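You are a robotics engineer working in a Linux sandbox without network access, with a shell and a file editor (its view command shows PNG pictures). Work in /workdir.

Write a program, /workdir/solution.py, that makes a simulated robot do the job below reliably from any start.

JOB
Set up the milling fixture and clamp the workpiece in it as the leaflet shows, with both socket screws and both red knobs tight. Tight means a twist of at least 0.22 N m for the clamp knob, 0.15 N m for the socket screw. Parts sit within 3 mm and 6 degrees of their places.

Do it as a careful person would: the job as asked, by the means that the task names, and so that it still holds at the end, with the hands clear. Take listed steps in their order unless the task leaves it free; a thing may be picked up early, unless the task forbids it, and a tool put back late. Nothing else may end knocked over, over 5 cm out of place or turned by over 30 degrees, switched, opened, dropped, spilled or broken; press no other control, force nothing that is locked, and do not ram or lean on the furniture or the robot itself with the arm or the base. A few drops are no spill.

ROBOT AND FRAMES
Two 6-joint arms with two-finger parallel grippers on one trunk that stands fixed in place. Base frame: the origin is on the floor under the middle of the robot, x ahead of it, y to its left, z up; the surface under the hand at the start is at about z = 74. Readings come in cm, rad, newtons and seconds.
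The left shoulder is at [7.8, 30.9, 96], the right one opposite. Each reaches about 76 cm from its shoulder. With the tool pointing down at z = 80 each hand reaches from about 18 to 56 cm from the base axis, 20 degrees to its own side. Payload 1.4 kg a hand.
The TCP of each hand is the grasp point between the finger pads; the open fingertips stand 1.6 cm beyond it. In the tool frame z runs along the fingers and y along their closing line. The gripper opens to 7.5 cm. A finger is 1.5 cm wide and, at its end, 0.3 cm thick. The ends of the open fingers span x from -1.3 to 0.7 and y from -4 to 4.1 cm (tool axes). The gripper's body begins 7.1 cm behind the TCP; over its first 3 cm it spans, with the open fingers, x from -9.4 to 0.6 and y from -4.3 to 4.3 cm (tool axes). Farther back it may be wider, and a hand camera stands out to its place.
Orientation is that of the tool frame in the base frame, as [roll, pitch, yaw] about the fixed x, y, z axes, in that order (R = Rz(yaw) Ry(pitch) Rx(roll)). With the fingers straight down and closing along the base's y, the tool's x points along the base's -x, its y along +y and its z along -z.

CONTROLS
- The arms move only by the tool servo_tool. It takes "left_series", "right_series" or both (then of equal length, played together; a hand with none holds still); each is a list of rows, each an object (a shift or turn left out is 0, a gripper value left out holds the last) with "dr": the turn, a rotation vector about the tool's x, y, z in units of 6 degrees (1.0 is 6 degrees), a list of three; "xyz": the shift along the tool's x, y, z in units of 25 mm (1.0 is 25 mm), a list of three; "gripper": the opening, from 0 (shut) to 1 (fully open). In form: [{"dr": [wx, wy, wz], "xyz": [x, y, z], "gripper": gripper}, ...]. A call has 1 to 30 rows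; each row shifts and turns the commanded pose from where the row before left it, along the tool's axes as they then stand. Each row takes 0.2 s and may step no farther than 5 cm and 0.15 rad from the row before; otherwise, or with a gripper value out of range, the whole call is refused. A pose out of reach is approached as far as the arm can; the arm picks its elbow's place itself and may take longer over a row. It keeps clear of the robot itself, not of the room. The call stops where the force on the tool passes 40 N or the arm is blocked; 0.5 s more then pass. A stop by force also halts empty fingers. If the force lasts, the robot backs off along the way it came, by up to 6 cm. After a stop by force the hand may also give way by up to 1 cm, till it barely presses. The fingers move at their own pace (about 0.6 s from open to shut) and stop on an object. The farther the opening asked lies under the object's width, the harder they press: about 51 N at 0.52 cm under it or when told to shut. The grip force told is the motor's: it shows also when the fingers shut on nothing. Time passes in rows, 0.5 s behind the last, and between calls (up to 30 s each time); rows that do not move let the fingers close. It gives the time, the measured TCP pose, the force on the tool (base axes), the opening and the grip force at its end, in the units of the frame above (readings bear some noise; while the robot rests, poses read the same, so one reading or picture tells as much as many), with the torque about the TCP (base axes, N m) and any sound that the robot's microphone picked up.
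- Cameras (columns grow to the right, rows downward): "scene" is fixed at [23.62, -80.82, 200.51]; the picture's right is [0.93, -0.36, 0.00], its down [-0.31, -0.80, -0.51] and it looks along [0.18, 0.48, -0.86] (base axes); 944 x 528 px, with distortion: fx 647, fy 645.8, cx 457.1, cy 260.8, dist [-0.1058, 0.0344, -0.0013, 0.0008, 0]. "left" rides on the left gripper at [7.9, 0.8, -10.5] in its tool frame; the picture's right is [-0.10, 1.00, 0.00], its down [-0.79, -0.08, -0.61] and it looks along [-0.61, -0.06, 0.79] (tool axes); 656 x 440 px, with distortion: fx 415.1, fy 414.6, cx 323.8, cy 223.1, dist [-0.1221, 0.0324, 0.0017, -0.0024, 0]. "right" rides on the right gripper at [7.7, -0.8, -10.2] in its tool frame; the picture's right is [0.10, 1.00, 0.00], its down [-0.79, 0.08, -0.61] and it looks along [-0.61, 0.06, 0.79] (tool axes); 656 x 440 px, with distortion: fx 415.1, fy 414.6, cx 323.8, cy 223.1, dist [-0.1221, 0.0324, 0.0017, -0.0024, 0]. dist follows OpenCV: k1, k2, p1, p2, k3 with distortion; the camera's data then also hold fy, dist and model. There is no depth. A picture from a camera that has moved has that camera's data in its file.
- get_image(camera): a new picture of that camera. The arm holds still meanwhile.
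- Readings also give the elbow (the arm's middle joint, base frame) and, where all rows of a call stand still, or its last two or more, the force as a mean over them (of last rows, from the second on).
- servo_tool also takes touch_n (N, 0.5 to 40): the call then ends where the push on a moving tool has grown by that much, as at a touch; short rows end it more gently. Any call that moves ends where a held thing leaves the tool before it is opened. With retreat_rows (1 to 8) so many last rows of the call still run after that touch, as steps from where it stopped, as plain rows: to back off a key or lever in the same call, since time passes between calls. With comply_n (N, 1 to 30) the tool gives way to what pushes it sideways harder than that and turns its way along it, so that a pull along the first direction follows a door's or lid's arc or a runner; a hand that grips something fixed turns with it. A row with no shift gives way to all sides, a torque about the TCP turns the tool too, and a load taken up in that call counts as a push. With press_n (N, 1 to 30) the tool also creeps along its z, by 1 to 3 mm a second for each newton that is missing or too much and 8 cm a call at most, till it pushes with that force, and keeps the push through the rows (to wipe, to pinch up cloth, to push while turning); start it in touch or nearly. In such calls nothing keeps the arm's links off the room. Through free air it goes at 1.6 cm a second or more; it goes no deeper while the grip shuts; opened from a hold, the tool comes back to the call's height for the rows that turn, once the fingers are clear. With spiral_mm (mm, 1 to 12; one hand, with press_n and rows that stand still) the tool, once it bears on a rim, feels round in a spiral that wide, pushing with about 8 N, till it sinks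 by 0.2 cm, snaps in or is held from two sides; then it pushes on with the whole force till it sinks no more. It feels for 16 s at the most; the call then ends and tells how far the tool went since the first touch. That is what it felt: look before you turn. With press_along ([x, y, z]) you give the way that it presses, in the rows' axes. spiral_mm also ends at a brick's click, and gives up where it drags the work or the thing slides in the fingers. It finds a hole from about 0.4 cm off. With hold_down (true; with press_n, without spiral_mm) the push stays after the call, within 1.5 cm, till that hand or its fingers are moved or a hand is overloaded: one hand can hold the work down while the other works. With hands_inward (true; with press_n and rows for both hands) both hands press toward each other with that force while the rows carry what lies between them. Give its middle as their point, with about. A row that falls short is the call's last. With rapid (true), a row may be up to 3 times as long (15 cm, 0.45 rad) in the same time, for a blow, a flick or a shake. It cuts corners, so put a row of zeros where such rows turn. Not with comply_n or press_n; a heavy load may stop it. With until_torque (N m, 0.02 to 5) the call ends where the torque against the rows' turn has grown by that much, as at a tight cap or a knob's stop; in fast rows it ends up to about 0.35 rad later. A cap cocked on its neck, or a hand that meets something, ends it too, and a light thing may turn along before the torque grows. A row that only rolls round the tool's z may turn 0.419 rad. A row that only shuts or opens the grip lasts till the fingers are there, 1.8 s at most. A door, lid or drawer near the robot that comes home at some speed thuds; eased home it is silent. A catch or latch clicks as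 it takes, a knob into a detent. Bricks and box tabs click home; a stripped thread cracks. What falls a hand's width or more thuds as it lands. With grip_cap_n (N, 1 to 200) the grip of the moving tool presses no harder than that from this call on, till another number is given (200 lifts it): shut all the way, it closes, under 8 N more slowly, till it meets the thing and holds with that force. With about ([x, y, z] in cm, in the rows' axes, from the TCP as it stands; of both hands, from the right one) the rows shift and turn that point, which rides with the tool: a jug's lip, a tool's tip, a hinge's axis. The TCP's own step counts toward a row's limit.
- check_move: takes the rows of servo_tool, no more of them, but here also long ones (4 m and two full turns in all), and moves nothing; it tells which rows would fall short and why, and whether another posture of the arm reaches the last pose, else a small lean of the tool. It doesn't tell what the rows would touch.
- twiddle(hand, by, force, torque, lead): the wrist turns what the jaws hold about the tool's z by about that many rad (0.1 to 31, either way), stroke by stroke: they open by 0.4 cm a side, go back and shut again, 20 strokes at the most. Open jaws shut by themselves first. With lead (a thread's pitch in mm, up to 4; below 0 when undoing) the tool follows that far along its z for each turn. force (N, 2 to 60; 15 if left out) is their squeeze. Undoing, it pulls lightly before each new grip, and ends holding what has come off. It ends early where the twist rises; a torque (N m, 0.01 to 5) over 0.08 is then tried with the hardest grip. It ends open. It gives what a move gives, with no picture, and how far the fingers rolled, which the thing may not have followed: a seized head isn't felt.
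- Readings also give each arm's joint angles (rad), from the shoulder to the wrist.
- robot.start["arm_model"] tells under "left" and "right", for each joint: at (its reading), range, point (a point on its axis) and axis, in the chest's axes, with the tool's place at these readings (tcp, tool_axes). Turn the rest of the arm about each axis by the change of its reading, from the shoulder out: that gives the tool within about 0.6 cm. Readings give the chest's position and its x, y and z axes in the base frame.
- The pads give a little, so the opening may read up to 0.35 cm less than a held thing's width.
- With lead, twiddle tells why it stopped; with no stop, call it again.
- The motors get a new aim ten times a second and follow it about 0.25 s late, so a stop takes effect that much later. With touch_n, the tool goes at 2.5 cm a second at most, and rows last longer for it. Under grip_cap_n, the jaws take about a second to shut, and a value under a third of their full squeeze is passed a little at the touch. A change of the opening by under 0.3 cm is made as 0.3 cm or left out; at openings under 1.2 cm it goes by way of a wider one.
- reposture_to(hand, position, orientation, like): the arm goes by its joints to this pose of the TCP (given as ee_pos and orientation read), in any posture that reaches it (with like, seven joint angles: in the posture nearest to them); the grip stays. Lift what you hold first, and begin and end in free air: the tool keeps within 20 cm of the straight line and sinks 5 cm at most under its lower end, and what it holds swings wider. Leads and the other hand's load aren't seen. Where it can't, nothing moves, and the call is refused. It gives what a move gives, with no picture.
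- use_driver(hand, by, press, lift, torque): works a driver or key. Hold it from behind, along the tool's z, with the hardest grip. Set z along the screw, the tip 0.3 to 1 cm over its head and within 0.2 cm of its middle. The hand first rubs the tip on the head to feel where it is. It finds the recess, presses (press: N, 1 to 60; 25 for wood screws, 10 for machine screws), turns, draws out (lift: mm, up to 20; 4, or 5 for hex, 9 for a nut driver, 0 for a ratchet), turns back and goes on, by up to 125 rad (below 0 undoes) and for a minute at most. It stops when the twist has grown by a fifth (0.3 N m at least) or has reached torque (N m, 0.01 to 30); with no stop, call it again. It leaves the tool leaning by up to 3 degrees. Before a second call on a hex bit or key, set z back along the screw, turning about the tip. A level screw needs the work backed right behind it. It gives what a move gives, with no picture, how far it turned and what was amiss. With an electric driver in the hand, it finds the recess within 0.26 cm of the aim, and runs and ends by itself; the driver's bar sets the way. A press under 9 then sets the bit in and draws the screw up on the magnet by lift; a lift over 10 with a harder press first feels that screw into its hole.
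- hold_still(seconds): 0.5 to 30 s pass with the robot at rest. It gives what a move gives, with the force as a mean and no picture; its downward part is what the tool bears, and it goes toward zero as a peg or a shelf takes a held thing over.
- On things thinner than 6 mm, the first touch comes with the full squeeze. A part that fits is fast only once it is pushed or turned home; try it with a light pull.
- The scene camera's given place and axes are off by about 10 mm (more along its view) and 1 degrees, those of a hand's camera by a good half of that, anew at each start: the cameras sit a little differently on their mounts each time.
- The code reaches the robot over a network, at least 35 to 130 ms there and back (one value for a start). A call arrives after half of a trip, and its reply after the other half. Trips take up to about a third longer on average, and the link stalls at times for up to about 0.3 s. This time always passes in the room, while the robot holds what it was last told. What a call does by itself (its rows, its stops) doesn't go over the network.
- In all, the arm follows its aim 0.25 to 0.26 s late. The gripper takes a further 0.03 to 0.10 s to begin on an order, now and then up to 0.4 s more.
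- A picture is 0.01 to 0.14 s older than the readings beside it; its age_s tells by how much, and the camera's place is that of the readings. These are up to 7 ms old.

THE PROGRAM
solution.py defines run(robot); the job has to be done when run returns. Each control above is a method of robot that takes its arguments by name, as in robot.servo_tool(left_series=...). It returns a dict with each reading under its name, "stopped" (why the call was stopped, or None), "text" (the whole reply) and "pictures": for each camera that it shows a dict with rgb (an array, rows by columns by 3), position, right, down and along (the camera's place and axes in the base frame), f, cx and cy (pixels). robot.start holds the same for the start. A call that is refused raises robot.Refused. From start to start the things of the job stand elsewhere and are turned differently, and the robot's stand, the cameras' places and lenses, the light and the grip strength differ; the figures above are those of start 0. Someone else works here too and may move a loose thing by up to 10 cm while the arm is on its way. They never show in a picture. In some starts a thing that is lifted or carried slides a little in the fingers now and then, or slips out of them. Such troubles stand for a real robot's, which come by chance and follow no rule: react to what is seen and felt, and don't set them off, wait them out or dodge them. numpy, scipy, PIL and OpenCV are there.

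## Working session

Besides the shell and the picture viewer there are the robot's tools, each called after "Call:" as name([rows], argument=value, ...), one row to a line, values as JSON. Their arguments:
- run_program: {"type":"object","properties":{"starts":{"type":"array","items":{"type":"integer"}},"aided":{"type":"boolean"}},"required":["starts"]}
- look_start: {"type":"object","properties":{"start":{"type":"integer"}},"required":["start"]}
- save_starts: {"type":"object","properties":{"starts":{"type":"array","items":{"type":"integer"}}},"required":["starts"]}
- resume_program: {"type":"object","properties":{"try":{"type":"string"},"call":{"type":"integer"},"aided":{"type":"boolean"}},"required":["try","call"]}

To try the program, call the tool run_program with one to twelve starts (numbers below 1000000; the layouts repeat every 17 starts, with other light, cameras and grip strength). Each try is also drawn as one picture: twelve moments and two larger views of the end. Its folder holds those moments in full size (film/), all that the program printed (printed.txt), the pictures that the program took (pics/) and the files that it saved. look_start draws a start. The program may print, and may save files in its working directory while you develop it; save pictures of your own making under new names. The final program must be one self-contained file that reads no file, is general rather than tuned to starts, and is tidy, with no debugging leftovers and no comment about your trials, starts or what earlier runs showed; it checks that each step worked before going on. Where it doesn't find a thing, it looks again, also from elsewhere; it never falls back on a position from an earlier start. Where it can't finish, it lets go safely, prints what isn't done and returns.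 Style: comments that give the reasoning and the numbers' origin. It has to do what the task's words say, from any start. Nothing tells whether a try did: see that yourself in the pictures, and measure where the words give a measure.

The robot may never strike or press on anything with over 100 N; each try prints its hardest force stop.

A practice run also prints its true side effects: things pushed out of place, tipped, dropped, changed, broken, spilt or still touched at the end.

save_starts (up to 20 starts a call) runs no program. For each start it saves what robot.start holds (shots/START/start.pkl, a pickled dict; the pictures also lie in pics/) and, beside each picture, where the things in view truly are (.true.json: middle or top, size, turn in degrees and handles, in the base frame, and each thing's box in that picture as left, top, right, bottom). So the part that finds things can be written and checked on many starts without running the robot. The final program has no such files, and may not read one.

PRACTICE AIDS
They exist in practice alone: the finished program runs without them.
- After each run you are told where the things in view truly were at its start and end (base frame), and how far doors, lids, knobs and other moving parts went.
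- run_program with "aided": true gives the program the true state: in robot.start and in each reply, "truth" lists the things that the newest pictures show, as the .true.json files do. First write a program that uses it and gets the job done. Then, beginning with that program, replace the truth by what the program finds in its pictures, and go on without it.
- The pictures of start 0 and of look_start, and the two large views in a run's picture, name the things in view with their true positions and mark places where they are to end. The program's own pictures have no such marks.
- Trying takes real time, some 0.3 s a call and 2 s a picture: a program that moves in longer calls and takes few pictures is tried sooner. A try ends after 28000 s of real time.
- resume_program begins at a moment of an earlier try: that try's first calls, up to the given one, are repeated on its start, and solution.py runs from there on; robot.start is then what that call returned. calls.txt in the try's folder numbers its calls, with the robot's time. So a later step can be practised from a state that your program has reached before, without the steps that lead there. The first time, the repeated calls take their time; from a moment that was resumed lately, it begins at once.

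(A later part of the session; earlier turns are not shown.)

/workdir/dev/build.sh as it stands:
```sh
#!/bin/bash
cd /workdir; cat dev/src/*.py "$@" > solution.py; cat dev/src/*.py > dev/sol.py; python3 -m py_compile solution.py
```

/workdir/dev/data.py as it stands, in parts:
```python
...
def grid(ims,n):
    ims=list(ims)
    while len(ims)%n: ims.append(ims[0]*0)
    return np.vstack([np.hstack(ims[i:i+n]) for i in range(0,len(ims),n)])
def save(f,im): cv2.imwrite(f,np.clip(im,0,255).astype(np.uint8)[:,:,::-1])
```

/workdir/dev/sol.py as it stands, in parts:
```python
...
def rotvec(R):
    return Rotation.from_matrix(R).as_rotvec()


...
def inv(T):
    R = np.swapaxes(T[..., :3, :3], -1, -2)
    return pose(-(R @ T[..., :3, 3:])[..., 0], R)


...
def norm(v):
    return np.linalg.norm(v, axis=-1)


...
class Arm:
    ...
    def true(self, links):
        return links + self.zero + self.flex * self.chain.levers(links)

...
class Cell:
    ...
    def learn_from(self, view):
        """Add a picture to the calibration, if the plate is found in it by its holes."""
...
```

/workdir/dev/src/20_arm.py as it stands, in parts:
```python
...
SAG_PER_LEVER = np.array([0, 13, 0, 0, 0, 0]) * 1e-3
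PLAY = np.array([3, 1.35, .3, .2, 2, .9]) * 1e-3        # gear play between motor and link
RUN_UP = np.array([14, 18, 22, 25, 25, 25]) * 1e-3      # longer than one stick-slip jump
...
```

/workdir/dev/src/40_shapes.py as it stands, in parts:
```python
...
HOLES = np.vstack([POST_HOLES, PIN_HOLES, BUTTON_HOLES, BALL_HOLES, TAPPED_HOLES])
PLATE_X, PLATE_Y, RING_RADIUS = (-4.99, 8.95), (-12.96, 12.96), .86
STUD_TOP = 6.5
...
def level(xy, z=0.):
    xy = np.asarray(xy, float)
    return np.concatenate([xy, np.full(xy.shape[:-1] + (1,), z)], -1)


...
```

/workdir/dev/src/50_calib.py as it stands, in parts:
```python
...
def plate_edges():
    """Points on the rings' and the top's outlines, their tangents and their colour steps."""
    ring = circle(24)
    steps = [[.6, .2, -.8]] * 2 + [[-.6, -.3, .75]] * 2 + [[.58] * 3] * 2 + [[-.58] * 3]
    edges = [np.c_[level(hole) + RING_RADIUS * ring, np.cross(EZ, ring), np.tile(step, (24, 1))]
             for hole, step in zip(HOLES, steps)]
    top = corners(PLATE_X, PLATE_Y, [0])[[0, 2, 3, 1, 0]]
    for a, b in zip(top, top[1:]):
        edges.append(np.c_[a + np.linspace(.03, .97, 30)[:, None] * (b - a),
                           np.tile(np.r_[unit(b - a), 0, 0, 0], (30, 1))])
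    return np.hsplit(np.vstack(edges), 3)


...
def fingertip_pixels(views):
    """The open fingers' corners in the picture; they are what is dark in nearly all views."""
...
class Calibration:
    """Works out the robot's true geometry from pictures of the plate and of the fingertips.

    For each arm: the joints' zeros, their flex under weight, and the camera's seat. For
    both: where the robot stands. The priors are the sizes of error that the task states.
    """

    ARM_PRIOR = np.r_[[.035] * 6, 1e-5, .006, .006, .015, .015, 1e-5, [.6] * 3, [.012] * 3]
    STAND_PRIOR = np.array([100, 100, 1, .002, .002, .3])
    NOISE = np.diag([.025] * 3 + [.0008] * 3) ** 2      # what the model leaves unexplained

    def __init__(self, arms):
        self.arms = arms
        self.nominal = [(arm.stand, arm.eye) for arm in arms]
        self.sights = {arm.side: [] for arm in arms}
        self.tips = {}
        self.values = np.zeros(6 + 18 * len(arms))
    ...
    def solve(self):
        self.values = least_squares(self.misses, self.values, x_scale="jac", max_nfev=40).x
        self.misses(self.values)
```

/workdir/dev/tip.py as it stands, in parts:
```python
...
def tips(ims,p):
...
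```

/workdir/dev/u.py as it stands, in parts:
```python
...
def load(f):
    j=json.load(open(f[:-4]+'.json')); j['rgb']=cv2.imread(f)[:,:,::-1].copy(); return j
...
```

```bash
cd /workdir && cat dev/src/70_plan.py dev/src/75_cell.py; cat dev/rec.py dev/e3.py dev/replay.py dev/getviews.py dev/data.py dev/mock.py
```

```text
# --------------------------------------------------------------------------- keeping clear

def arm_balls(arm, q, hand):
    """Middles and radii of balls that fill the hand and the arm, for joint angles q (n x 6)."""
    joints = apply(arm.stand, arm.chain.joints(q))
    share = np.array([0, .25, .5, .75, 1])[:, None]
    forearm = joints[:, 1:2] * (1 - share) + joints[:, 2:3] * share
    return (np.concatenate([apply(arm.tool(q), hand[:, :3]), forearm], 1),
            np.r_[hand[:, 3], [5.] * len(share)])


def clearance(X, radii, things, floor=TABLE, enough=3.):
    """The least room (cm, up to `enough`) that each set of balls X (n x m x 3) has."""
    room = np.minimum((X[..., 2] - radii).min(1) - floor, enough)
    reach = radii + enough
    low, high = (X - reach[:, None]).min((0, 1)), (X + reach[:, None]).max((0, 1))
    under = X[..., 2] - reach
    for thing in things:
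        points = apply(thing.T, thing.shape.points)
        a, b = points.min(0), points.max(0)
        if (a < high).all() and (b > low).all():
            i, j = np.nonzero((under < b[2]) & (abs(X[..., 0] - (a[0] + b[0]) / 2) < reach + (b[0] - a[0]) / 2)
                              & (abs(X[..., 1] - (a[1] + b[1]) / 2) < reach + (b[1] - a[1]) / 2))
            np.minimum.at(room, i, thing.distance(X[i, j]) - radii[j])
    return room


def route(arm, start, goal, room_at, margin=1.5):
    """Joint angles from start to goal: up, across no higher than need be, and down; or None.

    `room_at(q)` gives the clearance. Near the two ends the way may be as tight as they are.
    """
    span = max(abs(goal - start).max() / .1, norm(arm.tool(goal)[:3, 3] - arm.tool(start)[:3, 3]) / 1.5)
    share = np.linspace(0, 1, int(span) + 2)
    level_way = start + share[:, None] * (goal - start)
    ends = room_at(level_way[[0, -1]]) - .1
    needed = np.minimum(margin, np.minimum(ends[0] + .4 * share * span, ends[1] + .4 * (1 - share) * span))
    rises = np.r_[np.arange(-9, 12, 1.5), 12:31:3]
    grid = arm.chain.raised(level_way[:, None], rises)
    free = room_at(grid.reshape(-1, 6)).reshape(grid.shape[:2]) >= needed[:, None]
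    free &= (arm.slack(grid) > .03) | (rises >= 0)
    # The cheapest chain of free cells; within a column it may climb while the cells are free.
    cost, came = np.where(rises == 0, 0, np.inf), []
    for column in free:
        stretch = np.where(column, np.cumsum(~column), np.nan)
        total = np.where(stretch[:, None] == stretch, cost + .3 * abs(rises[:, None] - rises), np.inf)
        cost = total.min(1) + .5 * rises
        came.append(total.argmin(1))
    chain = [list(rises).index(0)]
    if np.isinf(cost[chain[0]]):
        return None
    for before in came[::-1]:
        chain.insert(0, before[chain[0]])
    height = arm.tool(level_way)[:, 2, 3]
    z = height + np.maximum(rises[chain[:-1]], rises[chain[1:]])
    z = np.minimum(np.maximum.accumulate(z), np.maximum.accumulate(z[::-1])[::-1])     # no dips
    way = arm.chain.raised(level_way, z - height)
    up, down = (arm.chain.raised(level_way[k], np.linspace(0, z[k] - height[k], int((z[k] - height[k]) / 1.5) + 2))
                for k in (0, -1))
    if ((room_at(way) < needed - .3).any() or arm.slack(way).min() < min(arm.slack(level_way).min(), .02) - .005
            or any(room_at(leg).min() < min(end, margin) - .15 for leg, end in zip((up, down), ends))):
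        return None
    return np.vstack([up[1:], thinned(way), down[::-1][1:]])


def thinned(path, tolerance=.006):
    """The path without the points that lie about on the way between their neighbours."""
    if len(path) < 3:
        return path[1:]
    off = abs(path - np.linspace(path[0], path[-1], len(path))).max(1)
    worst = off.argmax()
    if off[worst] < tolerance:
        return path[-1:]
    return np.vstack([thinned(path[:worst + 1], tolerance), thinned(path[worst:], tolerance)])


# --------------------------------------------------------------------------- the two arms at the table

class Cell:
    """The arms and what is known of their surroundings; moves them and takes pictures."""

    def __init__(self, robot):
        self.robot = robot
        self.random = np.random.default_rng(0)
        self.arms = [Arm(robot, side) for side in ("right", "left")]
        self.calibration = Calibration(self.arms)
        self.lens = {arm.side: View(arm, robot.start["pictures"][arm.side]) for arm in self.arms}
        self.plate = Thing(PLATE, pose())
        self.things = []
        self.surveyed = False
        self.working = None                 # the arm that is out over the table

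    def other(self, arm):
        return self.arms[arm is self.arms[0]]

    def obstacles(self, arm, without=()):
        fixed = [Thing(TRUNK, arm.stand), Thing(UNSEEN, arm.stand) if not self.surveyed else self.plate]
        return fixed + [thing for thing in self.things if thing not in without and thing is not arm.held]

    def body(self, arm):
        """An arm as an obstacle for the other one."""
        middles = np.linspace(*apply(arm.stand, arm.chain.joints(arm.q))[1:3], 4)
        pieces = [block("black", *zip(p - 5, p + 5)) for p in middles]
        return [Thing(Shape("arm", pieces), pose()), Thing(HAND, arm.tool())]

    def room(self, arm, q, opening=None, without=()):
        """Clearance of the arm, with what it holds, at joint angles q (n x 6)."""
        balls = hand_balls(arm.opening if opening is None else opening)
        if arm.held:
            balls = np.vstack([balls, np.pad(apply(arm.grasp, arm.held.shape.skin), ((0, 0), (0, 1)))])
        return clearance(*arm_balls(arm, q, balls), self.obstacles(arm, without) + self.body(self.other(arm)))

    def travel(self, arm, goal, without=()):
        room_at = lambda q: self.room(arm, q, without=without)
        way = route(arm, arm.goal, goal, room_at)
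        for _ in range(40 if way is None else 0):
            via = arm.chain.raised((arm.goal + goal) / 2 + self.random.normal(0, .35, 6), 8.)
            if arm.slack(via) > .1 and room_at(via[None])[0] > 2:
                legs = [route(arm, *ends, room_at) for ends in ((arm.goal, via), (via, goal))]
                if all(leg is not None for leg in legs):
                    way = np.vstack(legs)
                    break
        if way is None:
            raise Trouble("no free way for the arm")
        if arm.follow(way):
            raise Trouble("the arm was stopped on its way")
        arm.resync()

    def park(self, arm):
        """Put the hand beside the robot, where it is in nobody's way."""
        heading = 1.15 * arm.out
        place = arm.chain.base + 27 * np.array([np.cos(heading), np.sin(heading), 0]) + 4 * EZ
        self.travel(arm, arm.chain.angles(pose(place, attitude(heading, 0))))

    def go(self, arm, goal, without=()):
        """Travel, after the other arm has made room."""
        if self.working is not arm:
            if self.working:
                self.park(self.working)
            self.working = arm
        self.travel(arm, goal, without)

    def viewpoints(self, arm, targets, distances, tilts, count=1500):
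        """Random safe joint angles from which the camera faces one of the targets."""
        between = lambda low, high: self.random.uniform(low, high, count)
        target = targets[self.random.integers(len(targets), size=count)]
        outward = target - apply(arm.stand, [arm.chain.base])
        R = attitude(np.arctan2(outward[:, 1], outward[:, 0]) + between(-.9, .9), between(*tilts), between(-1.3, 1.3))
        # The fingers cover the picture's lower half, so the target is put into the upper one.
        sight = unit(np.c_[between(-.25, .25), between(-.35, -.05), np.ones(count)]) * between(*distances)[:, None]
        sight = apply(arm.eye, sight)
        q = arm.angles(pose(target - (R @ sight[..., None])[..., 0], R))
        q = q[(arm.slack(q) > .1) & (q[:, 2] > .35)]
        things = self.obstacles(arm)
        return q[clearance(*arm_balls(arm, q, hand_balls(arm.opening)), things) > 2] if len(q) else q

    def sees(self, arm, q, X):
        """Which points the camera would have in its picture, beside the fingers (n x m)."""
        lens = self.lens[arm.side]
        lens.opening = arm.opening
        return sample(lens.free(25), lens.pixels(apply(inv(arm.tool(q) @ arm.eye), X)), cv2.INTER_NEAREST) > 0

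    def tour(self, arm, stops):
        """Take a picture at each of the joint angles, always going to the nearest next."""
        stops, views = list(stops), []
        while stops:
            self.go(arm, stops.pop(int(np.argmin([abs(q - arm.goal).max() for q in stops]))))
            views.append(arm.look())
        return views

    def overview(self, arm, times=2):
        """Pictures that show every spot on the arm's half of the table several times."""
        spots = apply(arm.stand, corners(np.arange(22, 82, 3), arm.out * np.arange(-6, 72, 3), [74]))
        spots = spots[norm(spots - apply(arm.stand, [arm.chain.base])) < 84]
        q = self.viewpoints(arm, spots, (28, 46), (-.6, .3), 4000)
        sight = (arm.tool(q) @ arm.eye)[:, None, :3, 3] - spots
        shown = self.sees(arm, q, spots) & (norm(sight) < 56) & (unit(sight)[..., 2] > .6)
        wanted, stops = np.full(len(spots), times), []
        while (shown @ wanted).max() > 5:
            best = (shown @ wanted).argmax()
            stops.append(q[best])
            wanted = np.maximum(wanted - shown[best], 0)
            shown[abs(q - q[best]).max(1) < .25] = False
        return self.tour(arm, stops)

    def learn_from(self, view):
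        """Add a picture to the calibration, if the plate is found in it by its holes."""
        camera = match_holes(view)
        if camera is not None:
            camera, information, good, share = fit_plate(view, camera, view.free(12), (6, 6, 5, 4, 3, 3, 2, 2, 2))
            if good > 90 and share > .55:
                self.calibration.add(view, camera, information)
                return True
        return False

    def calibrate(self, arm, wanted=12):
        """Look at the plate from postures as different as can be."""
        edges = plate_edges()[0][::4]
        for _ in range(3):
            known = [arm.true(links) for links, _, _ in self.calibration.sights[arm.side]]
            missing = max(wanted - len(known), 8 - sum(q[1:4].sum() < 3.1 for q in known))
            if missing <= 0:
                return
            q = self.viewpoints(arm, level(HOLES[2:6]), (20, 38), (-.2, .8), 5000)
            q = q[self.sees(arm, q, edges).mean(1) > .7]
            stops = []
            for _ in range(missing):
                stops.append(q[norm(q[:, None] - np.array(known + stops + [arm.goal])).min(1).argmax()])
            for view in self.tour(arm, stops):
                self.learn_from(view)
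            self.calibration.solve()
        if len(self.calibration.sights[arm.side]) < wanted // 2:
            raise Trouble("the plate can't be seen well enough")

    def get_bearings(self):
        """Take the overview and calibrate both arms; gives the overview's pictures."""
        for arm in sorted(self.arms, key=lambda arm: -arm.out * arm.tool()[1, 3]):
            arm.grip(FULL_OPENING)
            self.park(arm)
        views = []
        for arm in self.arms:
            own = self.overview(arm)
            self.calibration.tips[arm.side] = fingertip_pixels(own)
            if not sum(self.learn_from(view) for view in own) + len(views):
                raise Trouble("the plate isn't found")
            self.calibration.solve()
            self.calibrate(arm)
            views += own
        return views


import pickle, time
np.set_printoptions(precision=2, suppress=True, linewidth=200)
class Rec:
    """dev only: logs replies"""
    def __init__(self, robot):
        self.r=robot; self.Refused=robot.Refused; self.start=robot.start; self.log=[]; self.last=robot.start
    def __getattr__(self, name):
        if name.startswith('__') or name in ('r','log'): raise AttributeError(name)
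        def call(**k):
            try: x=getattr(self.r,name)(**k)
            except self.Refused as e:
                self.log.append((name,k,'REFUSED '+str(e))); print('REFUSED',name,e); raise
            y={a:b for a,b in x.items() if a!='pictures'}
            y['pictures']={c:{a:b for a,b in p.items() if a!='rgb'} for c,p in (x.get('pictures') or {}).items()}
            self.log.append((name,k,y))
            if 't' in x: self.last=x
            self.reply=x
            return x
        return call
    def dump(self): pickle.dump((dict(self.start),self.log),open('log.pkl','wb'))
def run(robot):
    robot=Rec(robot)
    try:
        c=Cell(robot)
        views=c.get_bearings()
        c.surveyed=True; c.things=[Thing(Shape('x',[block('black',(-30,60),(-80,-16),(-2,11)),block('black',(-30,60),(-80,80),(-2,5)),block('black',(22,60),(-80,80),(-2,60))]),pose())]
        edges = plate_edges()[0][::4]
        for arm in c.arms[::-1]:
            q=c.viewpoints(arm, level(HOLES[2:6]), (17, 30), (-.5, 1.), 12000)
            q=q[c.sees(arm,q,edges).mean(1)>.55]; stops=[q[0]]
            for _ in range(34): stops.append(q[norm(q[:, None] - np.array(stops)).min(1).argmax()])
            for v in c.tour(arm,stops): c.learn_from(v)
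        cal=c.calibration; cal.solve()
        m=cal.misses(cal.values)
        print(len(views),[len(s) for s in cal.sights.values()],'rms',m[42:].std(),'t',robot.last['t'],time.process_time())
    except Trouble as e: print(e)
    finally: robot.dump()
import sys; sys.path.insert(0,'/workdir/dev')
import pickle, glob, cv2, numpy as np, runpy, os, types
class End(BaseException): pass
class Replay:
    class Refused(Exception): pass
    def __init__(self,d,strict=True):
        self.d=d; self.start,self.log=pickle.load(open(d+'/log.pkl','rb')); self.i=0; self.strict=strict; self.file=None
        self.files=[f for f in sorted(glob.glob(d+'/pics/*.png'),key=lambda f:int(os.path.basename(f).split('_')[0])) if not os.path.basename(f).startswith('000_')]; self.k=0
    def __getattr__(self,name):
        if name.startswith('__'): raise AttributeError(name)
        def call(**k):
            if self.i>=len(self.log): raise End()
            n,kk,y=self.log[self.i]; self.i+=1
            if n!=name: raise End(f'diverged at call {self.i}: {name} vs {n}')
            if isinstance(y,str): raise self.Refused(y)
            y=dict(y)
            if name=='get_image':
                self.file=self.files[self.k]; self.k+=1
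                y['pictures']={c:dict(p,rgb=cv2.imread(self.file)[:,:,::-1].copy()) for c,p in y['pictures'].items()}
            return y
        return call
def module(path):
    m=types.ModuleType('prog'); sys.modules['prog']=m; exec(compile(open(path).read(),path,'exec'),m.__dict__); return m
from replay import *
import traceback
for d in sys.argv[1:]:
    m=module(d+'/solution.py'); r=Replay(d); V=[]
    m.Rec.dump=lambda s:None
    old=m.Arm.look
    def look(self):
        v=old(self); V.append(dict(side=self.side,aim=self.aim,reading=self.reading,links=v.links,opening=v.opening,file=r.file)); return v
    m.Arm.look=look
    try: m.run(r)
    except End as e: print('end',e)
    except m.Trouble as e:
        tb=e.__traceback__
        while tb.tb_next: tb=tb.tb_next
        L=tb.tb_frame.f_locals; c,arm=L['self'],L['arm']
        q=np.linspace(arm.goal,L['goal'],9); print(d,e,c.room(arm,q),(np.linalg.inv(arm.stand)@arm.tool(q))[:,0,3])
    truth={}
    for n,k,y in r.log:
        for t in (y.get('truth') or []) if not isinstance(y,str) else []: truth[t['name'],tuple(np.round(t['centre'],0))]=t
    pickle.dump((V,list(truth.values())),open(d+'/views.pkl','wb')); print(d,len(V),len(truth))
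from replay import *
import json
from sol import *
import sol
np.set_printoptions(precision=2, suppress=True, linewidth=200)
def shot(f):
    j=json.load(open(f[:-4]+'.json')); j['rgb']=cv2.imread(f)[:,:,::-1].copy(); return j
def load(d):
    r=Replay(d); c=Cell(r); V,truth=pickle.load(open(d+'/views.pkl','rb')); views=[]
    for v in V:
        arm=c.arms[v['side']=='left']; w=View(arm,shot(v['file'])); w.links,w.opening=v['links'],v['opening']; w.file=v['file']; views.append(w)
    return c,views,truth
def grid(ims,n):
    ims=list(ims)
    while len(ims)%n: ims.append(ims[0]*0)
    return np.vstack([np.hstack(ims[i:i+n]) for i in range(0,len(ims),n)])
def save(f,im): cv2.imwrite(f,np.clip(im,0,255).astype(np.uint8)[:,:,::-1])
"""Kinematic stand-in for the robot: no pictures, no contact."""
from data import *
class Mock:
    class Refused(Exception): pass
    def __init__(self,s):
        self.start=pickle.load(open(f'/workdir/shots/{s}/start.pkl','rb')); st=self.start
        self.ch={h:Chain(st['arm_model'][h],np.array(st['chest position'])) for h in ('left','right')}
        self.T={h:pose(st[h+'_ee_pos'],Rotation.from_euler('xyz',st[h+'_orientation']).as_matrix()) for h in self.ch}
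        self.q={h:self.ch[h].angles(self.T[h]) for h in self.ch}; self.open={h:7.5 for h in self.ch}; self.t=0; self.n=0
        self.eye={h:inv(self.T[h])@camera_pose(st['pictures'][h]) for h in self.ch}
    def slide(self,h):
        ch=self.ch[h]; a=ch.angles(self.T[h]); lev=ch.levers(self.q[h]); D=DRAG+DRAG_PER_LEVER*abs(lev); a=a+SAG_PER_LEVER*lev
        assert ch.slack(ch.angles(self.T[h]))>-.003,('limit',ch.angles(self.T[h]))
        self.q[h]=np.clip(self.q[h],a-D,a+D)
    def reply(self):
        r={'t':self.t,'stopped':None,'text':''}; self.n+=1
        for h in self.ch:
            T=self.ch[h].tool(self.q[h])
            r.update({h+'_ee_pos':T[:3,3],h+'_orientation':Rotation.from_matrix(T[:3,:3]).as_euler('xyz'),h+'_opening':self.open[h],h+'_grasp_force':0,h+'_ft_force':[0,0,0],h+'_wrist_torque':[0,0,0],h+'_joint angles':[0]*7})
        return r
    def servo_tool(self,**k):
        for h in self.ch:
            rows=k.get(h+'_series',[]); assert len(rows)<=30
            for row in rows:
                d=np.array(row.get('xyz',[0,0,0]))*2.5; w=np.array(row.get('dr',[0,0,0]))*rad(6); assert norm(d)<=5 and norm(w)<=.15
                self.T[h]=self.T[h]@pose(d,rot(w)); self.slide(h); self.t+=.2
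                if 'gripper' in row: self.open[h]=7.5*row['gripper']
        self.t+=.6
        return self.reply()
    def hold_still(self,seconds): self.t+=seconds; return self.reply()
    def reposture_to(self,hand,position,orientation,like=None):
        self.T[hand]=pose(position,Rotation.from_euler('xyz',orientation).as_matrix()); self.slide(hand); self.t+=.7; return self.reply()
    def get_image(self,camera):
        C=self.ch[camera].tool(self.q[camera])@self.eye[camera]
        return {'pictures':{camera:dict(self.start['pictures'][camera],position=C[:3,3],right=C[:3,0],down=C[:3,1],along=C[:3,2])}}
```

View /workdir/start0/pics/000_scene.png

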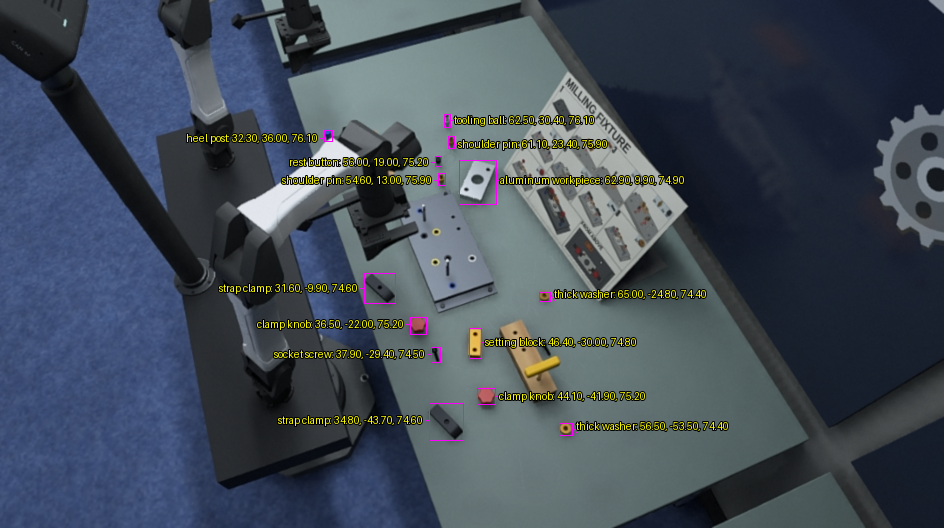

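```bash
cd /workdir && ls -t v | head -80; ls runs; python3 - <<'E'
import json
for f in ['shots/0/pics/000_scene.true.json']:
    import glob
print(glob.glob('shots/0/*')+glob.glob('shots/0/pics/*'))
E
```

```text
a.png
m2.png
m1.png
m0.png
002_start0
003_start0
004_start0
004_start1
005_start0
006_start0
006_start1
006_start6
007_start0
008_start0
008_start9
009_start0
009_start9
010_start0
011_start0
012_start1
012_start10
012_start11
012_start12
012_start2
012_start3
012_start4
012_start5
012_start6
012_start7
012_start8
012_start9
013_start1
013_start10
013_start14
['shots/0/start.pkl', 'shots/0/pics', 'shots/0/pics/000_scene.png', 'shots/0/pics/000_left.json', 'shots/0/pics/000_left.png', 'shots/0/pics/000_scene.json', 'shots/0/pics/000_scene.true.json', 'shots/0/pics/000_right.true.json', 'shots/0/pics/000_right.png', 'shots/0/pics/000_left.true.json', 'shots/0/pics/000_right.json']
```

```bash
cd /workdir && for d in runs/002_start0 runs/003_start0 runs/004_start0 runs/005_start0; do ls $d/pics/*.png | wc -l; done; cat > dev/t1.py <<'E'
from data import *
fs=sorted(glob.glob('runs/002_start0/pics/*.png'))+sorted(glob.glob('runs/003_start0/pics/*.png'))+sorted(glob.glob('runs/004_start0/pics/*.png'))
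ims=[]
for i,f in enumerate(fs[:48]):
    im=cv2.resize(cv2.imread(f)[:,:,::-1],(200,134)).copy(); cv2.putText(im,f[5:8]+f.split('/')[-1][:7],(2,14),0,.45,(255,255,0)); ims.append(im)
save('v/a.png',grid(ims,8))
E
python3 dev/t1.py
```

```text
9
11
3
3
```

View /workdir/v/a.png

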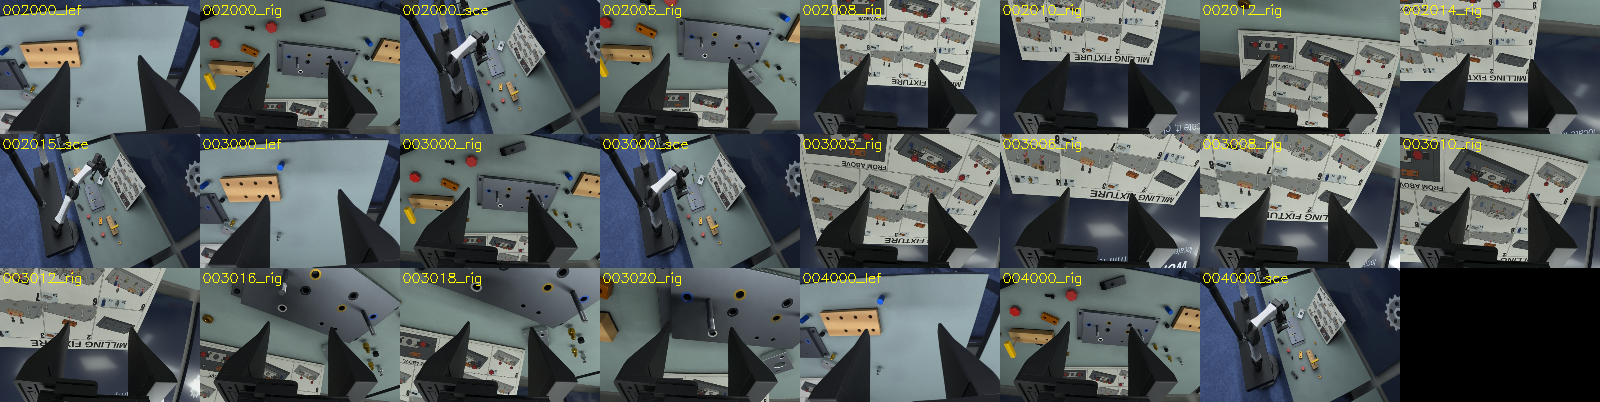

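```bash
cd /workdir && cat > dev/t1.py <<'E'
from data import *
a=cv2.imread(glob.glob('runs/003_start0/pics/010*right.png')[0])[:,:,::-1][::-1,::-1]
b=cv2.imread(glob.glob('runs/003_start0/pics/008*right.png')[0])[:,:,::-1][::-1,::-1]
save('v/a.png',np.vstack([cv2.resize(a[230:],None,fx=2.2,fy=2.2,interpolation=cv2.INTER_CUBIC),cv2.resize(b[200:],None,fx=2.2,fy=2.2,interpolation=cv2.INTER_CUBIC)]))
E
python3 dev/t1.py; cat shots/0/pics/000_scene.true.json | head -c 1500
```

```text
{"time_s": 0.0, "things": [{"name": "rest button", "centre": [56.0, 19.0, 75.2], "size": [1.6, 1.6, 2.4], "yaw": -86.0, "tilt": 0, "foot_top_z": [74.0, 76.4], "box": [435, 156, 441, 166]}, {"name": "rest button", "centre": [43.6, 13.3, 75.2], "size": [1.6, 1.6, 2.4], "yaw": -178.0, "tilt": 0, "foot_top_z": [74.0, 76.4]}, {"name": "shoulder pin", "centre": [61.1, 23.4, 75.9], "size": [1.6, 1.6, 3.9], "yaw": 106.0, "tilt": 0, "foot_top_z": [74.0, 77.9], "box": [448, 136, 454, 148]}, {"name": "shoulder pin", "centre": [54.6, 13.0, 75.9], "size": [1.6, 1.6, 3.9], "yaw": 173.0, "tilt": 0, "foot_top_z": [74.0, 77.9], "box": [438, 173, 445, 185]}, {"name": "heel post", "centre": [32.3, 36.0, 76.1], "size": [1.6, 1.6, 4.2], "yaw": 127.0, "tilt": 0, "foot_top_z": [74.0, 78.2], "box": [324, 130, 332, 141]}, {"name": "heel post", "centre": [37.0, 10.3, 76.1], "size": [1.6, 1.6, 4.2], "yaw": -26.0, "tilt": 0, "foot_top_z": [74.0, 78.2]}, {"name": "tooling ball", "centre": [62.5, 30.4, 76.1], "size": [1.6, 1.6, 4.2], "yaw": -54.0, "tilt": 0, "foot_top_z": [74.0, 78.2], "box": [444, 114, 450, 127]}, {"name": "aluminum workpiece", "centre": [62.9, 9.9, 74.9], "size": [11.2, 5.6, 1.8], "yaw": -131.0, "tilt": 0, "foot_top_z": [74.0, 75.8], "box": [459, 160, 496, 204]}, {"name": "strap clamp", "centre": [31.6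, -9.9, 74.6], "size": [7.6, 2.4, 1.2], "yaw": 115.0, "tilt": 0, "foot_top_z": [74.0, 75.2], "box": [364, 273, 395, 303]}, {"name": "thick washer", "centre": [56.5, -53.5, 74.4], "size": [
```

View /workdir/v/a.png

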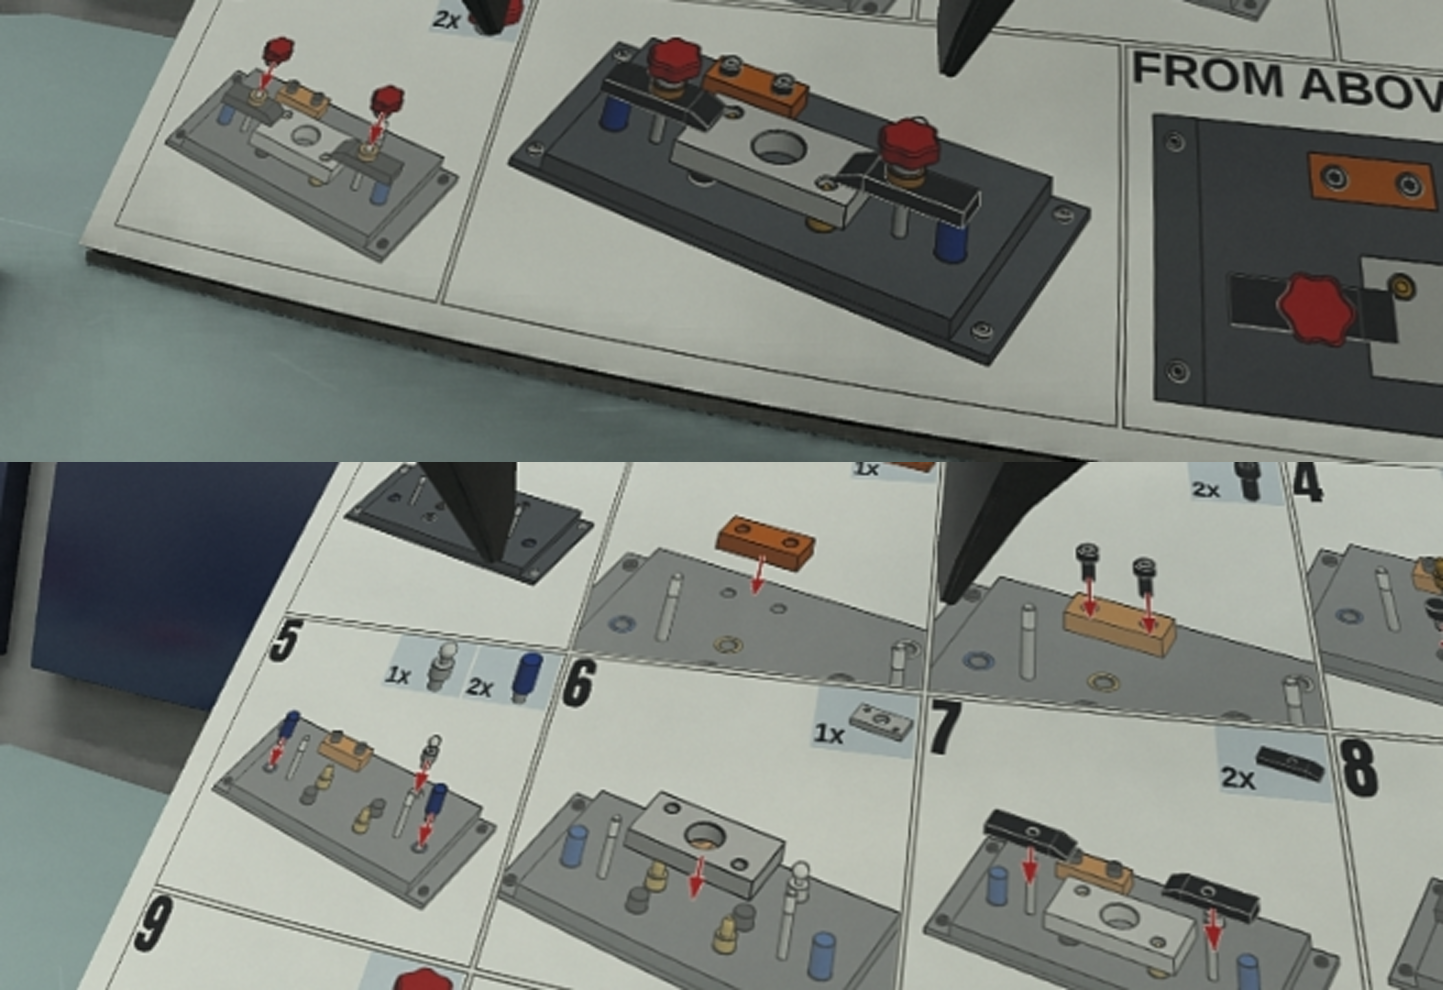

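```bash
cd /workdir && cat dev/u.py | head -40; ls runs/013_start14 runs/013_start14/film | head -30; python3 - <<'E'
import sys; sys.path.insert(0,'dev')
import json,glob,collections
for s in range(17):
    T={}
    for f in glob.glob(f'shots/{s}/pics/*.true.json'):
        for t in json.load(open(f))['things']: T[t['name'],tuple(t['centre'])]=t
    print(s,len(T),dict(collections.Counter(k[0].split()[-1] for k in T)))
E
```

```text
import numpy as np, cv2, json, pickle, glob
from scipy.spatial.transform import Rotation as Rot
from scipy.optimize import least_squares
np.set_printoptions(precision=2, suppress=True, linewidth=200)
def load(f):
    j=json.load(open(f[:-4]+'.json')); j['rgb']=cv2.imread(f)[:,:,::-1].copy(); return j
def KD(p): return np.array([[p['f'],0,p['cx']],[0,p['fy'],p['cy']],[0,0,1.]]),np.array(p['dist'],float)
def campose(p): return np.array(p['position'],float),Rot.from_matrix(np.array([p['right'],p['down'],p['along']]).T).as_matrix()
def proj(p,X,c=None,R=None):
    if c is None: c,R=campose(p)
    Y=(np.asarray(X,float).reshape(-1,3)-c)@R
    x=Y[:,0]/Y[:,2];y=Y[:,1]/Y[:,2];k1,k2,p1,p2,k3=p['dist'];r=x*x+y*y;g=1+k1*r+k2*r*r
    return np.c_[(x*g+2*p1*x*y+p2*(r+2*x*x))*p['f']+p['cx'],(y*g+p1*(r+2*y*y)+2*p2*x*y)*p['fy']+p['cy']]
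def things(s,cam=None):
    T={}
    for f in glob.glob(f'shots/{s}/pics/000_{cam or "*"}.true.json'):
        for t in json.load(open(f))['things']: T[(t['name'],tuple(t['centre']))]=t
    return list(T.values())
def fixcam(s,cam='scene'):
    p=load(f'shots/{s}/pics/000_{cam}.png'); c,R=campose(p)
    T=[t for t in things(s,cam) if 'box' in t]
    X=np.array([t['centre'] for t in T]);U=np.array([[(t['box'][0]+t['box'][2])/2,(t['box'][1]+t['box'][3])/2] for t in T])
    f=lambda v:np.r_[(proj(p,X,c+v[:3],Rot.from_rotvec(v[3:]).as_matrix()@R)-U).ravel(),v[:3]*.5,v[3:]*30]
    v=least_squares(f,np.zeros(6),loss='soft_l1').x
    return p,c+v[:3],Rot.from_rotvec(v[3:]).as_matrix()@R,v
def rect(p,c,R,z,x0,x1,y0,y1,k):
    xs=np.arange(x1,x0,-1/k);ys=np.arange(y1,y0,-1/k);Y,X=np.meshgrid(ys,xs)
    U=proj(p,np.c_[X.ravel(),Y.ravel(),np.full(X.size,z)],c,R).reshape(X.shape+(2,)).astype(np.float32)
    return cv2.remap(p['rgb'],U[...,0],U[...,1],cv2.INTER_CUBIC)
def grid(ims,n):
    ims=list(ims)
    while len(ims)%n: ims.append(ims[0]*0)
    return np.vstack([np.hstack(ims[i:i+n]) for i in range(0,len(ims),n)])
def save(f,im): cv2.imwrite(f,np.clip(im,0,255).astype(np.uint8)[:,:,::-1])
runs/013_start14:
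calls.txt
film
film.png
log.pkl
pics
printed.txt
solution.py
views.pkl

runs/013_start14/film:
00_0s.png
01_27s.png
02_53s.png
03_77s.png
04_105s.png
05_134s.png
06_169s.png
07_217s.png
08_272s.png
09_340s.png
10_427s.png
11_527s.png
0 16 {'button': 2, 'pin': 2, 'post': 2, 'ball': 1, 'workpiece': 1, 'clamp': 2, 'washer': 2, 'block': 1, 'knob': 2, 'screw': 1}
1 16 {'button': 2, 'pin': 2, 'post': 2, 'ball': 1, 'workpiece': 1, 'clamp': 2, 'washer': 2, 'block': 1, 'knob': 2, 'screw': 1}
2 16 {'button': 2, 'pin': 2, 'post': 2, 'ball': 1, 'workpiece': 1, 'clamp': 2, 'washer': 2, 'block': 1, 'knob': 2, 'screw': 1}
3 16 {'button': 2, 'pin': 2, 'post': 2, 'ball': 1, 'workpiece': 1, 'clamp': 2, 'washer': 2, 'block': 1, 'knob': 2, 'screw': 1}
4 16 {'button': 1, 'pin': 2, 'post': 2, 'ball': 1, 'workpiece': 1, 'clamp': 2, 'washer': 2, 'block': 1, 'knob': 2, 'screw': 2}
5 16 {'button': 2, 'pin': 2, 'post': 2, 'ball': 1, 'workpiece': 1, 'clamp': 2, 'washer': 2, 'block': 1, 'knob': 2, 'screw': 1}
6 16 {'button': 2, 'pin': 2, 'post': 2, 'ball': 1, 'workpiece': 1, 'clamp': 2, 'washer': 2, 'block': 1, 'knob': 2, 'screw': 1}
7 16 {'button': 2, 'pin': 2, 'post': 2, 'ball': 1, 'workpiece': 1, 'clamp': 2, 'washer': 2, 'block': 1, 'knob': 2, 'screw': 1}
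8 16 {'button': 2, 'pin': 2, 'post': 2, 'ball': 1, 'workpiece': 1, 'clamp': 2, 'washer': 2, 'block': 1, 'knob': 2, 'screw': 1}
9 16 {'button': 2, 'pin': 2, 'post': 2, 'ball': 1, 'workpiece': 1, 'clamp': 2, 'washer': 1, 'block': 1, 'knob': 2, 'screw': 2}
10 16 {'button': 2, 'pin': 1, 'post': 1, 'ball': 1, 'workpiece': 1, 'clamp': 2, 'washer': 2, 'block': 2, 'knob': 2, 'screw': 2}
11 16 {'button': 2, 'pin': 2, 'post': 2, 'ball': 1, 'workpiece': 1, 'clamp': 2, 'washer': 2, 'block': 1, 'knob': 2, 'screw': 1}
12 16 {'button': 2, 'pin': 2, 'post': 2, 'ball': 1, 'workpiece': 1, 'clamp': 2, 'washer': 2, 'block': 1, 'knob': 2, 'screw': 1}
13 16 {'button': 2, 'pin': 2, 'post': 2, 'ball': 1, 'workpiece': 1, 'clamp': 2, 'washer': 2, 'block': 1, 'knob': 2, 'screw': 1}
14 16 {'button': 2, 'pin': 2, 'post': 2, 'ball': 1, 'workpiece': 1, 'clamp': 2, 'washer': 1, 'block': 1, 'knob': 2, 'screw': 2}
15 16 {'button': 2, 'pin': 2, 'post': 2, 'ball': 1, 'workpiece': 1, 'clamp': 2, 'washer': 2, 'block': 1, 'knob': 2, 'screw': 1}
16 16 {'button': 2, 'pin': 2, 'post': 2, 'ball': 1, 'workpiece': 1, 'clamp': 2, 'washer': 2, 'block': 1, 'knob': 2, 'screw': 1}
```

```bash
cd /workdir && python3 - <<'E'
import re
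s=open('dev/src/40_shapes.py').read()
s=s.replace("PLATE_X, PLATE_Y, RING_RADIUS = (-4.99, 8.95), (-12.96, 12.96), .86","PLATE_X, PLATE_Y = (-5, 9), (-13, 13)\nRING_RADIUS, RING_HEIGHT = .87, .06")
open('dev/src/40_shapes.py','w').write(s)
s=open('dev/src/50_calib.py').read()
s=s.replace("np.c_[level(hole) + RING_RADIUS * ring,","np.c_[level(hole, RING_HEIGHT) + RING_RADIUS * ring,")
s=s.replace("STAND_PRIOR = np.array([100, 100, 1, .002, .002, .3])","STAND_PRIOR = np.array([100, 100, 1, .006, .01, .3])")
s=s.replace("ARM_PRIOR = np.r_[[.035] * 6, 1e-5, .006, .006, .015, .015, 1e-5,","ARM_PRIOR = np.r_[[.035] * 6, 1e-5, .015, .015, .03, .03, 1e-5,")
open('dev/src/50_calib.py','w').write(s)
s=open('dev/src/20_arm.py').read()
s=s.replace("PLAY = np.array([3, 1.35, .3, .2, 2, .9])","PLAY = np.array([2.8, 1.4, .5, .7, 2.3, 1.6])")
open('dev/src/20_arm.py','w').write(s)
E
dev/build.sh; cat > dev/t1.py <<'E'
from data import *
import time
for d in sorted(glob.glob('runs/01[123]*/views.pkl')):
    d=d[:-10]
    c,views,truth=load(d)
    for arm in c.arms:
        own=[v for v in views if v.arm is arm]
        if len(own)<8: continue
        c.calibration.tips[arm.side]=fingertip_pixels(own[:14])
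        for v in own[:28]: c.learn_from(v)
        c.calibration.solve()
    st=c.arms[0].stand
    print(d,len(views),[len(s) for s in c.calibration.sights.values()],inv(st)[:3,3],rotvec(st[:3,:3])*1e3,[(t['name'],t['centre'],t['size'],t['yaw']) for t in truth if t['name'].split()[-1] not in('button','pin','post','ball','workpiece','clamp','washer','knob','screw') and t['name']!='setting block'])
E
python3 dev/t1.py
```

```text
runs/011_start0 40 [12, 12] [46.63 -4.18 75.39] [  1.5  -14.13 -22.5 ] []
runs/012_start1 14 [5, 0] [46.72  5.35 75.74] [-15.81  -2.22  -4.46] []
runs/012_start10 33 [12, 2] [47.59 -5.06 75.27] [ -4.12 -13.25   5.53] [('plug block', [42.8, 23.8, 75.0], [18.0, 8.8, 2.0], -84.0), ('yellow hex key', [51.9, -42.8, 79.5], [7.2, 1.8, 10.0], -20.0)]
runs/012_start11 22 [11, 0] [47.17  4.59 75.2 ] [-10.38  -7.54   6.1 ] [('yellow hex key', [57.0, -27.3, 79.5], [7.2, 1.8, 10.0], 21.0), ('key block', [55.2, -22.6, 75.5], [17.0, 5.0, 3.0], -69.0), ('plug block', [41.5, 32.8, 75.0], [18.0, 8.8, 2.0], -96.0)]
runs/012_start12 43 [11, 12] [52.4  -7.94 75.18] [  0.28 -16.06 -42.49] []
runs/012_start2 14 [7, 0] [ 41.49 -14.48  75.27] [-6.43 -7.45 -5.1 ] []
runs/012_start3 43 [12, 12] [52.27 -7.95 75.22] [ -0.48 -13.43 -49.4 ] []
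runs/012_start4 14 [7, 0] [40.96 -9.69 74.68] [ -5.83 -25.56  -5.07] []
runs/012_start5 18 [10, 0] [41.27 -4.78 74.94] [ -7.   -30.06  -7.59] []
runs/012_start6 41 [12, 12] [51.79 -6.25 75.6 ] [ -4.62 -13.18  33.56] []
runs/012_start7 34 [12, 4] [ 45.29 -12.27  75.71] [ -8.51 -21.57  56.24] []
runs/012_start8 19 [11, 0] [ 45.18 -15.59  75.32] [  3.66 -11.48   3.63] [('yellow hex key', [57.8, -47.1, 79.5], [7.2, 1.8, 10.0], 10.0), ('key block', [57.0, -42.2, 75.5], [17.0, 5.0, 3.0], -80.0)]
runs/012_start9 43 [12, 12] [50.48  1.84 74.68] [ -3.55 -22.84 -35.03] [('yellow hex key', [60.8, -38.0, 79.5], [7.2, 1.8, 10.0], -20.0), ('key block', [62.5, -33.3, 75.5], [17.0, 5.0, 3.0], -110.0), ('plug block', [45.0, 30.0, 75.0], [18.0, 8.8, 2.0], -90.0), ('milling fixture leaflet', [89.9, 4.6, 87.3], [42.0, 19.3, 26.5], -104.0)]
runs/013_start1 26 [12, 0] [46.58  5.05 75.81] [-9.78 -4.59  1.52] []
runs/013_start10 25 [12, 0] [47.43 -4.82 75.14] [ -2.9  -13.64  -1.87] [('plug block', [42.8, 23.8, 75.0], [18.0, 8.8, 2.0], -84.0), ('yellow hex key', [51.9, -42.8, 79.5], [7.2, 1.8, 10.0], -20.0)]
runs/013_start14 112 [20, 16] [51.86 -8.41 75.21] [ -1.96 -15.71 -30.38] []
```

```bash
cd /workdir && cat > dev/truth.py <<'E'
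import json,glob,pickle,numpy as np
ORIGIN={0:(47,-5),1:(47,5),2:(42,-15),3:(52,-10),4:(42,-10),5:(42,-5),6:(52,-5),7:(47,-10),8:(47,-15),9:(52,0),10:(47,-5),11:(47,5),12:(52,-10),14:(52,-10)}
def truth(s):
    s%=17; T={}
    for f in glob.glob(f'/workdir/shots/{s}/pics/*.true.json'):
        for t in json.load(open(f))['things']: T[t['name'],tuple(np.round(t['centre']))]=t
    for f in glob.glob(f'/workdir/runs/01[123]_start{s}/views.pkl'):
        for t in pickle.load(open(f,'rb'))[1]:
            if not any(k[0]==t['name'] and np.linalg.norm(np.array(k[1])-t['centre'])<1.5 for k in T): T[t['name'],tuple(np.round(t['centre']))]=t
    o=np.r_[ORIGIN[s],76]
    return [dict(name=t['name'],c=(np.array(t['centre'])-o).round(2).tolist(),size=t['size'],yaw=t['yaw'],tilt=t['tilt']) for t in T.values()]
if __name__=='__main__':
    import sys
    for t in truth(int(sys.argv[1])): print(t)
E
python3 dev/truth.py 9; cat runs/013_start14/calls.txt | head -5
```

```text
{'name': 'rest button', 'c': [-7.9, 15.7, -0.8], 'size': [1.6, 1.6, 2.4], 'yaw': -60.0, 'tilt': 0}
{'name': 'rest button', 'c': [-15.3, 0.1, -0.8], 'size': [1.6, 1.6, 2.4], 'yaw': -71.0, 'tilt': 0}
{'name': 'shoulder pin', 'c': [3.7, 22.1, -0.1], 'size': [1.6, 1.6, 3.9], 'yaw': 135.0, 'tilt': 0}
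{'name': 'shoulder pin', 'c': [9.6, 10.7, -0.1], 'size': [1.6, 1.6, 3.9], 'yaw': -131.0, 'tilt': 0}
{'name': 'heel post', 'c': [-15.1, 24.0, 0.1], 'size': [1.6, 1.6, 4.2], 'yaw': 145.0, 'tilt': 0}
{'name': 'heel post', 'c': [-16.7, 30.4, 0.1], 'size': [1.6, 1.6, 4.2], 'yaw': 138.0, 'tilt': 0}
{'name': 'tooling ball', 'c': [-16.2, 34.4, 0.1], 'size': [1.6, 1.6, 4.2], 'yaw': -30.0, 'tilt': 0}
{'name': 'aluminum workpiece', 'c': [14.5, 20.6, -1.1], 'size': [11.2, 5.6, 1.8], 'yaw': 119.0, 'tilt': 0}
{'name': 'strap clamp', 'c': [-9.3, -20.5, -1.4], 'size': [7.6, 2.4, 1.2], 'yaw': 158.0, 'tilt': 0}
{'name': 'thick washer', 'c': [16.7, -11.8, -1.6], 'size': [2.2, 2.2, 0.8], 'yaw': -102.0, 'tilt': 0}
{'name': 'strap clamp', 'c': [-13.8, 6.6, -1.4], 'size': [7.6, 2.4, 1.2], 'yaw': -154.0, 'tilt': 0}
{'name': 'setting block', 'c': [-0.2, -20.1, -1.2], 'size': [6.0, 2.4, 1.6], 'yaw': 166.0, 'tilt': 0}
{'name': 'clamp knob', 'c': [-15.6, -50.3, -0.8], 'size': [3.6, 3.6, 2.4], 'yaw': 159.0, 'tilt': 0}
{'name': 'clamp knob', 'c': [-9.6, -11.6, -0.8], 'size': [3.6, 3.6, 2.4], 'yaw': 87.0, 'tilt': 0}
{'name': 'socket screw', 'c': [3.6, -53.5, -1.5], 'size': [1.3, 1.3, 3.0], 'yaw': -103.0, 'tilt': 81}
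{'name': 'socket screw', 'c': [13.1, -3.8, -1.5], 'size': [1.3, 1.3, 3.0], 'yaw': -49.0, 'tilt': 81}
{'name': 'thick washer', 'c': [-2.7, -32.6, -1.6], 'size': [2.2, 2.2, 0.8], 'yaw': -120.0, 'tilt': 0}
{'name': 'yellow hex key', 'c': [8.8, -38.0, 3.5], 'size': [7.2, 1.8, 10.0], 'yaw': -20.0, 'tilt': 0}
{'name': 'key block', 'c': [10.5, -33.3, -0.5], 'size': [17.0, 5.0, 3.0], 'yaw': -110.0, 'tilt': 0}
{'name': 'plug block', 'c': [-7.0, 30.0, -1.0], 'size': [18.0, 8.8, 2.0], 'yaw': -90.0, 'tilt': 0}
{'name': 'milling fixture leaflet', 'c': [37.9, 4.6, 11.3], 'size': [42.0, 19.3, 26.5], 'yaw': -104.0, 'tilt': 0}
1 0.8 s servo_tool
2 4.2 s servo_tool
3 5.0 s reposture_to
4 5.8 s servo_tool
5 9.1 s servo_tool
```

```bash
cd /workdir && cat > dev/t1.py <<'E'
from data import *
im=cv2.imread('shots/9/pics/000_scene.png')[60:420,250:700,::-1]
save('v/a.png',cv2.resize(im,None,fx=2.2,fy=2.2,interpolation=cv2.INTER_CUBIC))
E
python3 dev/t1.py
```

```text
(no output)
```

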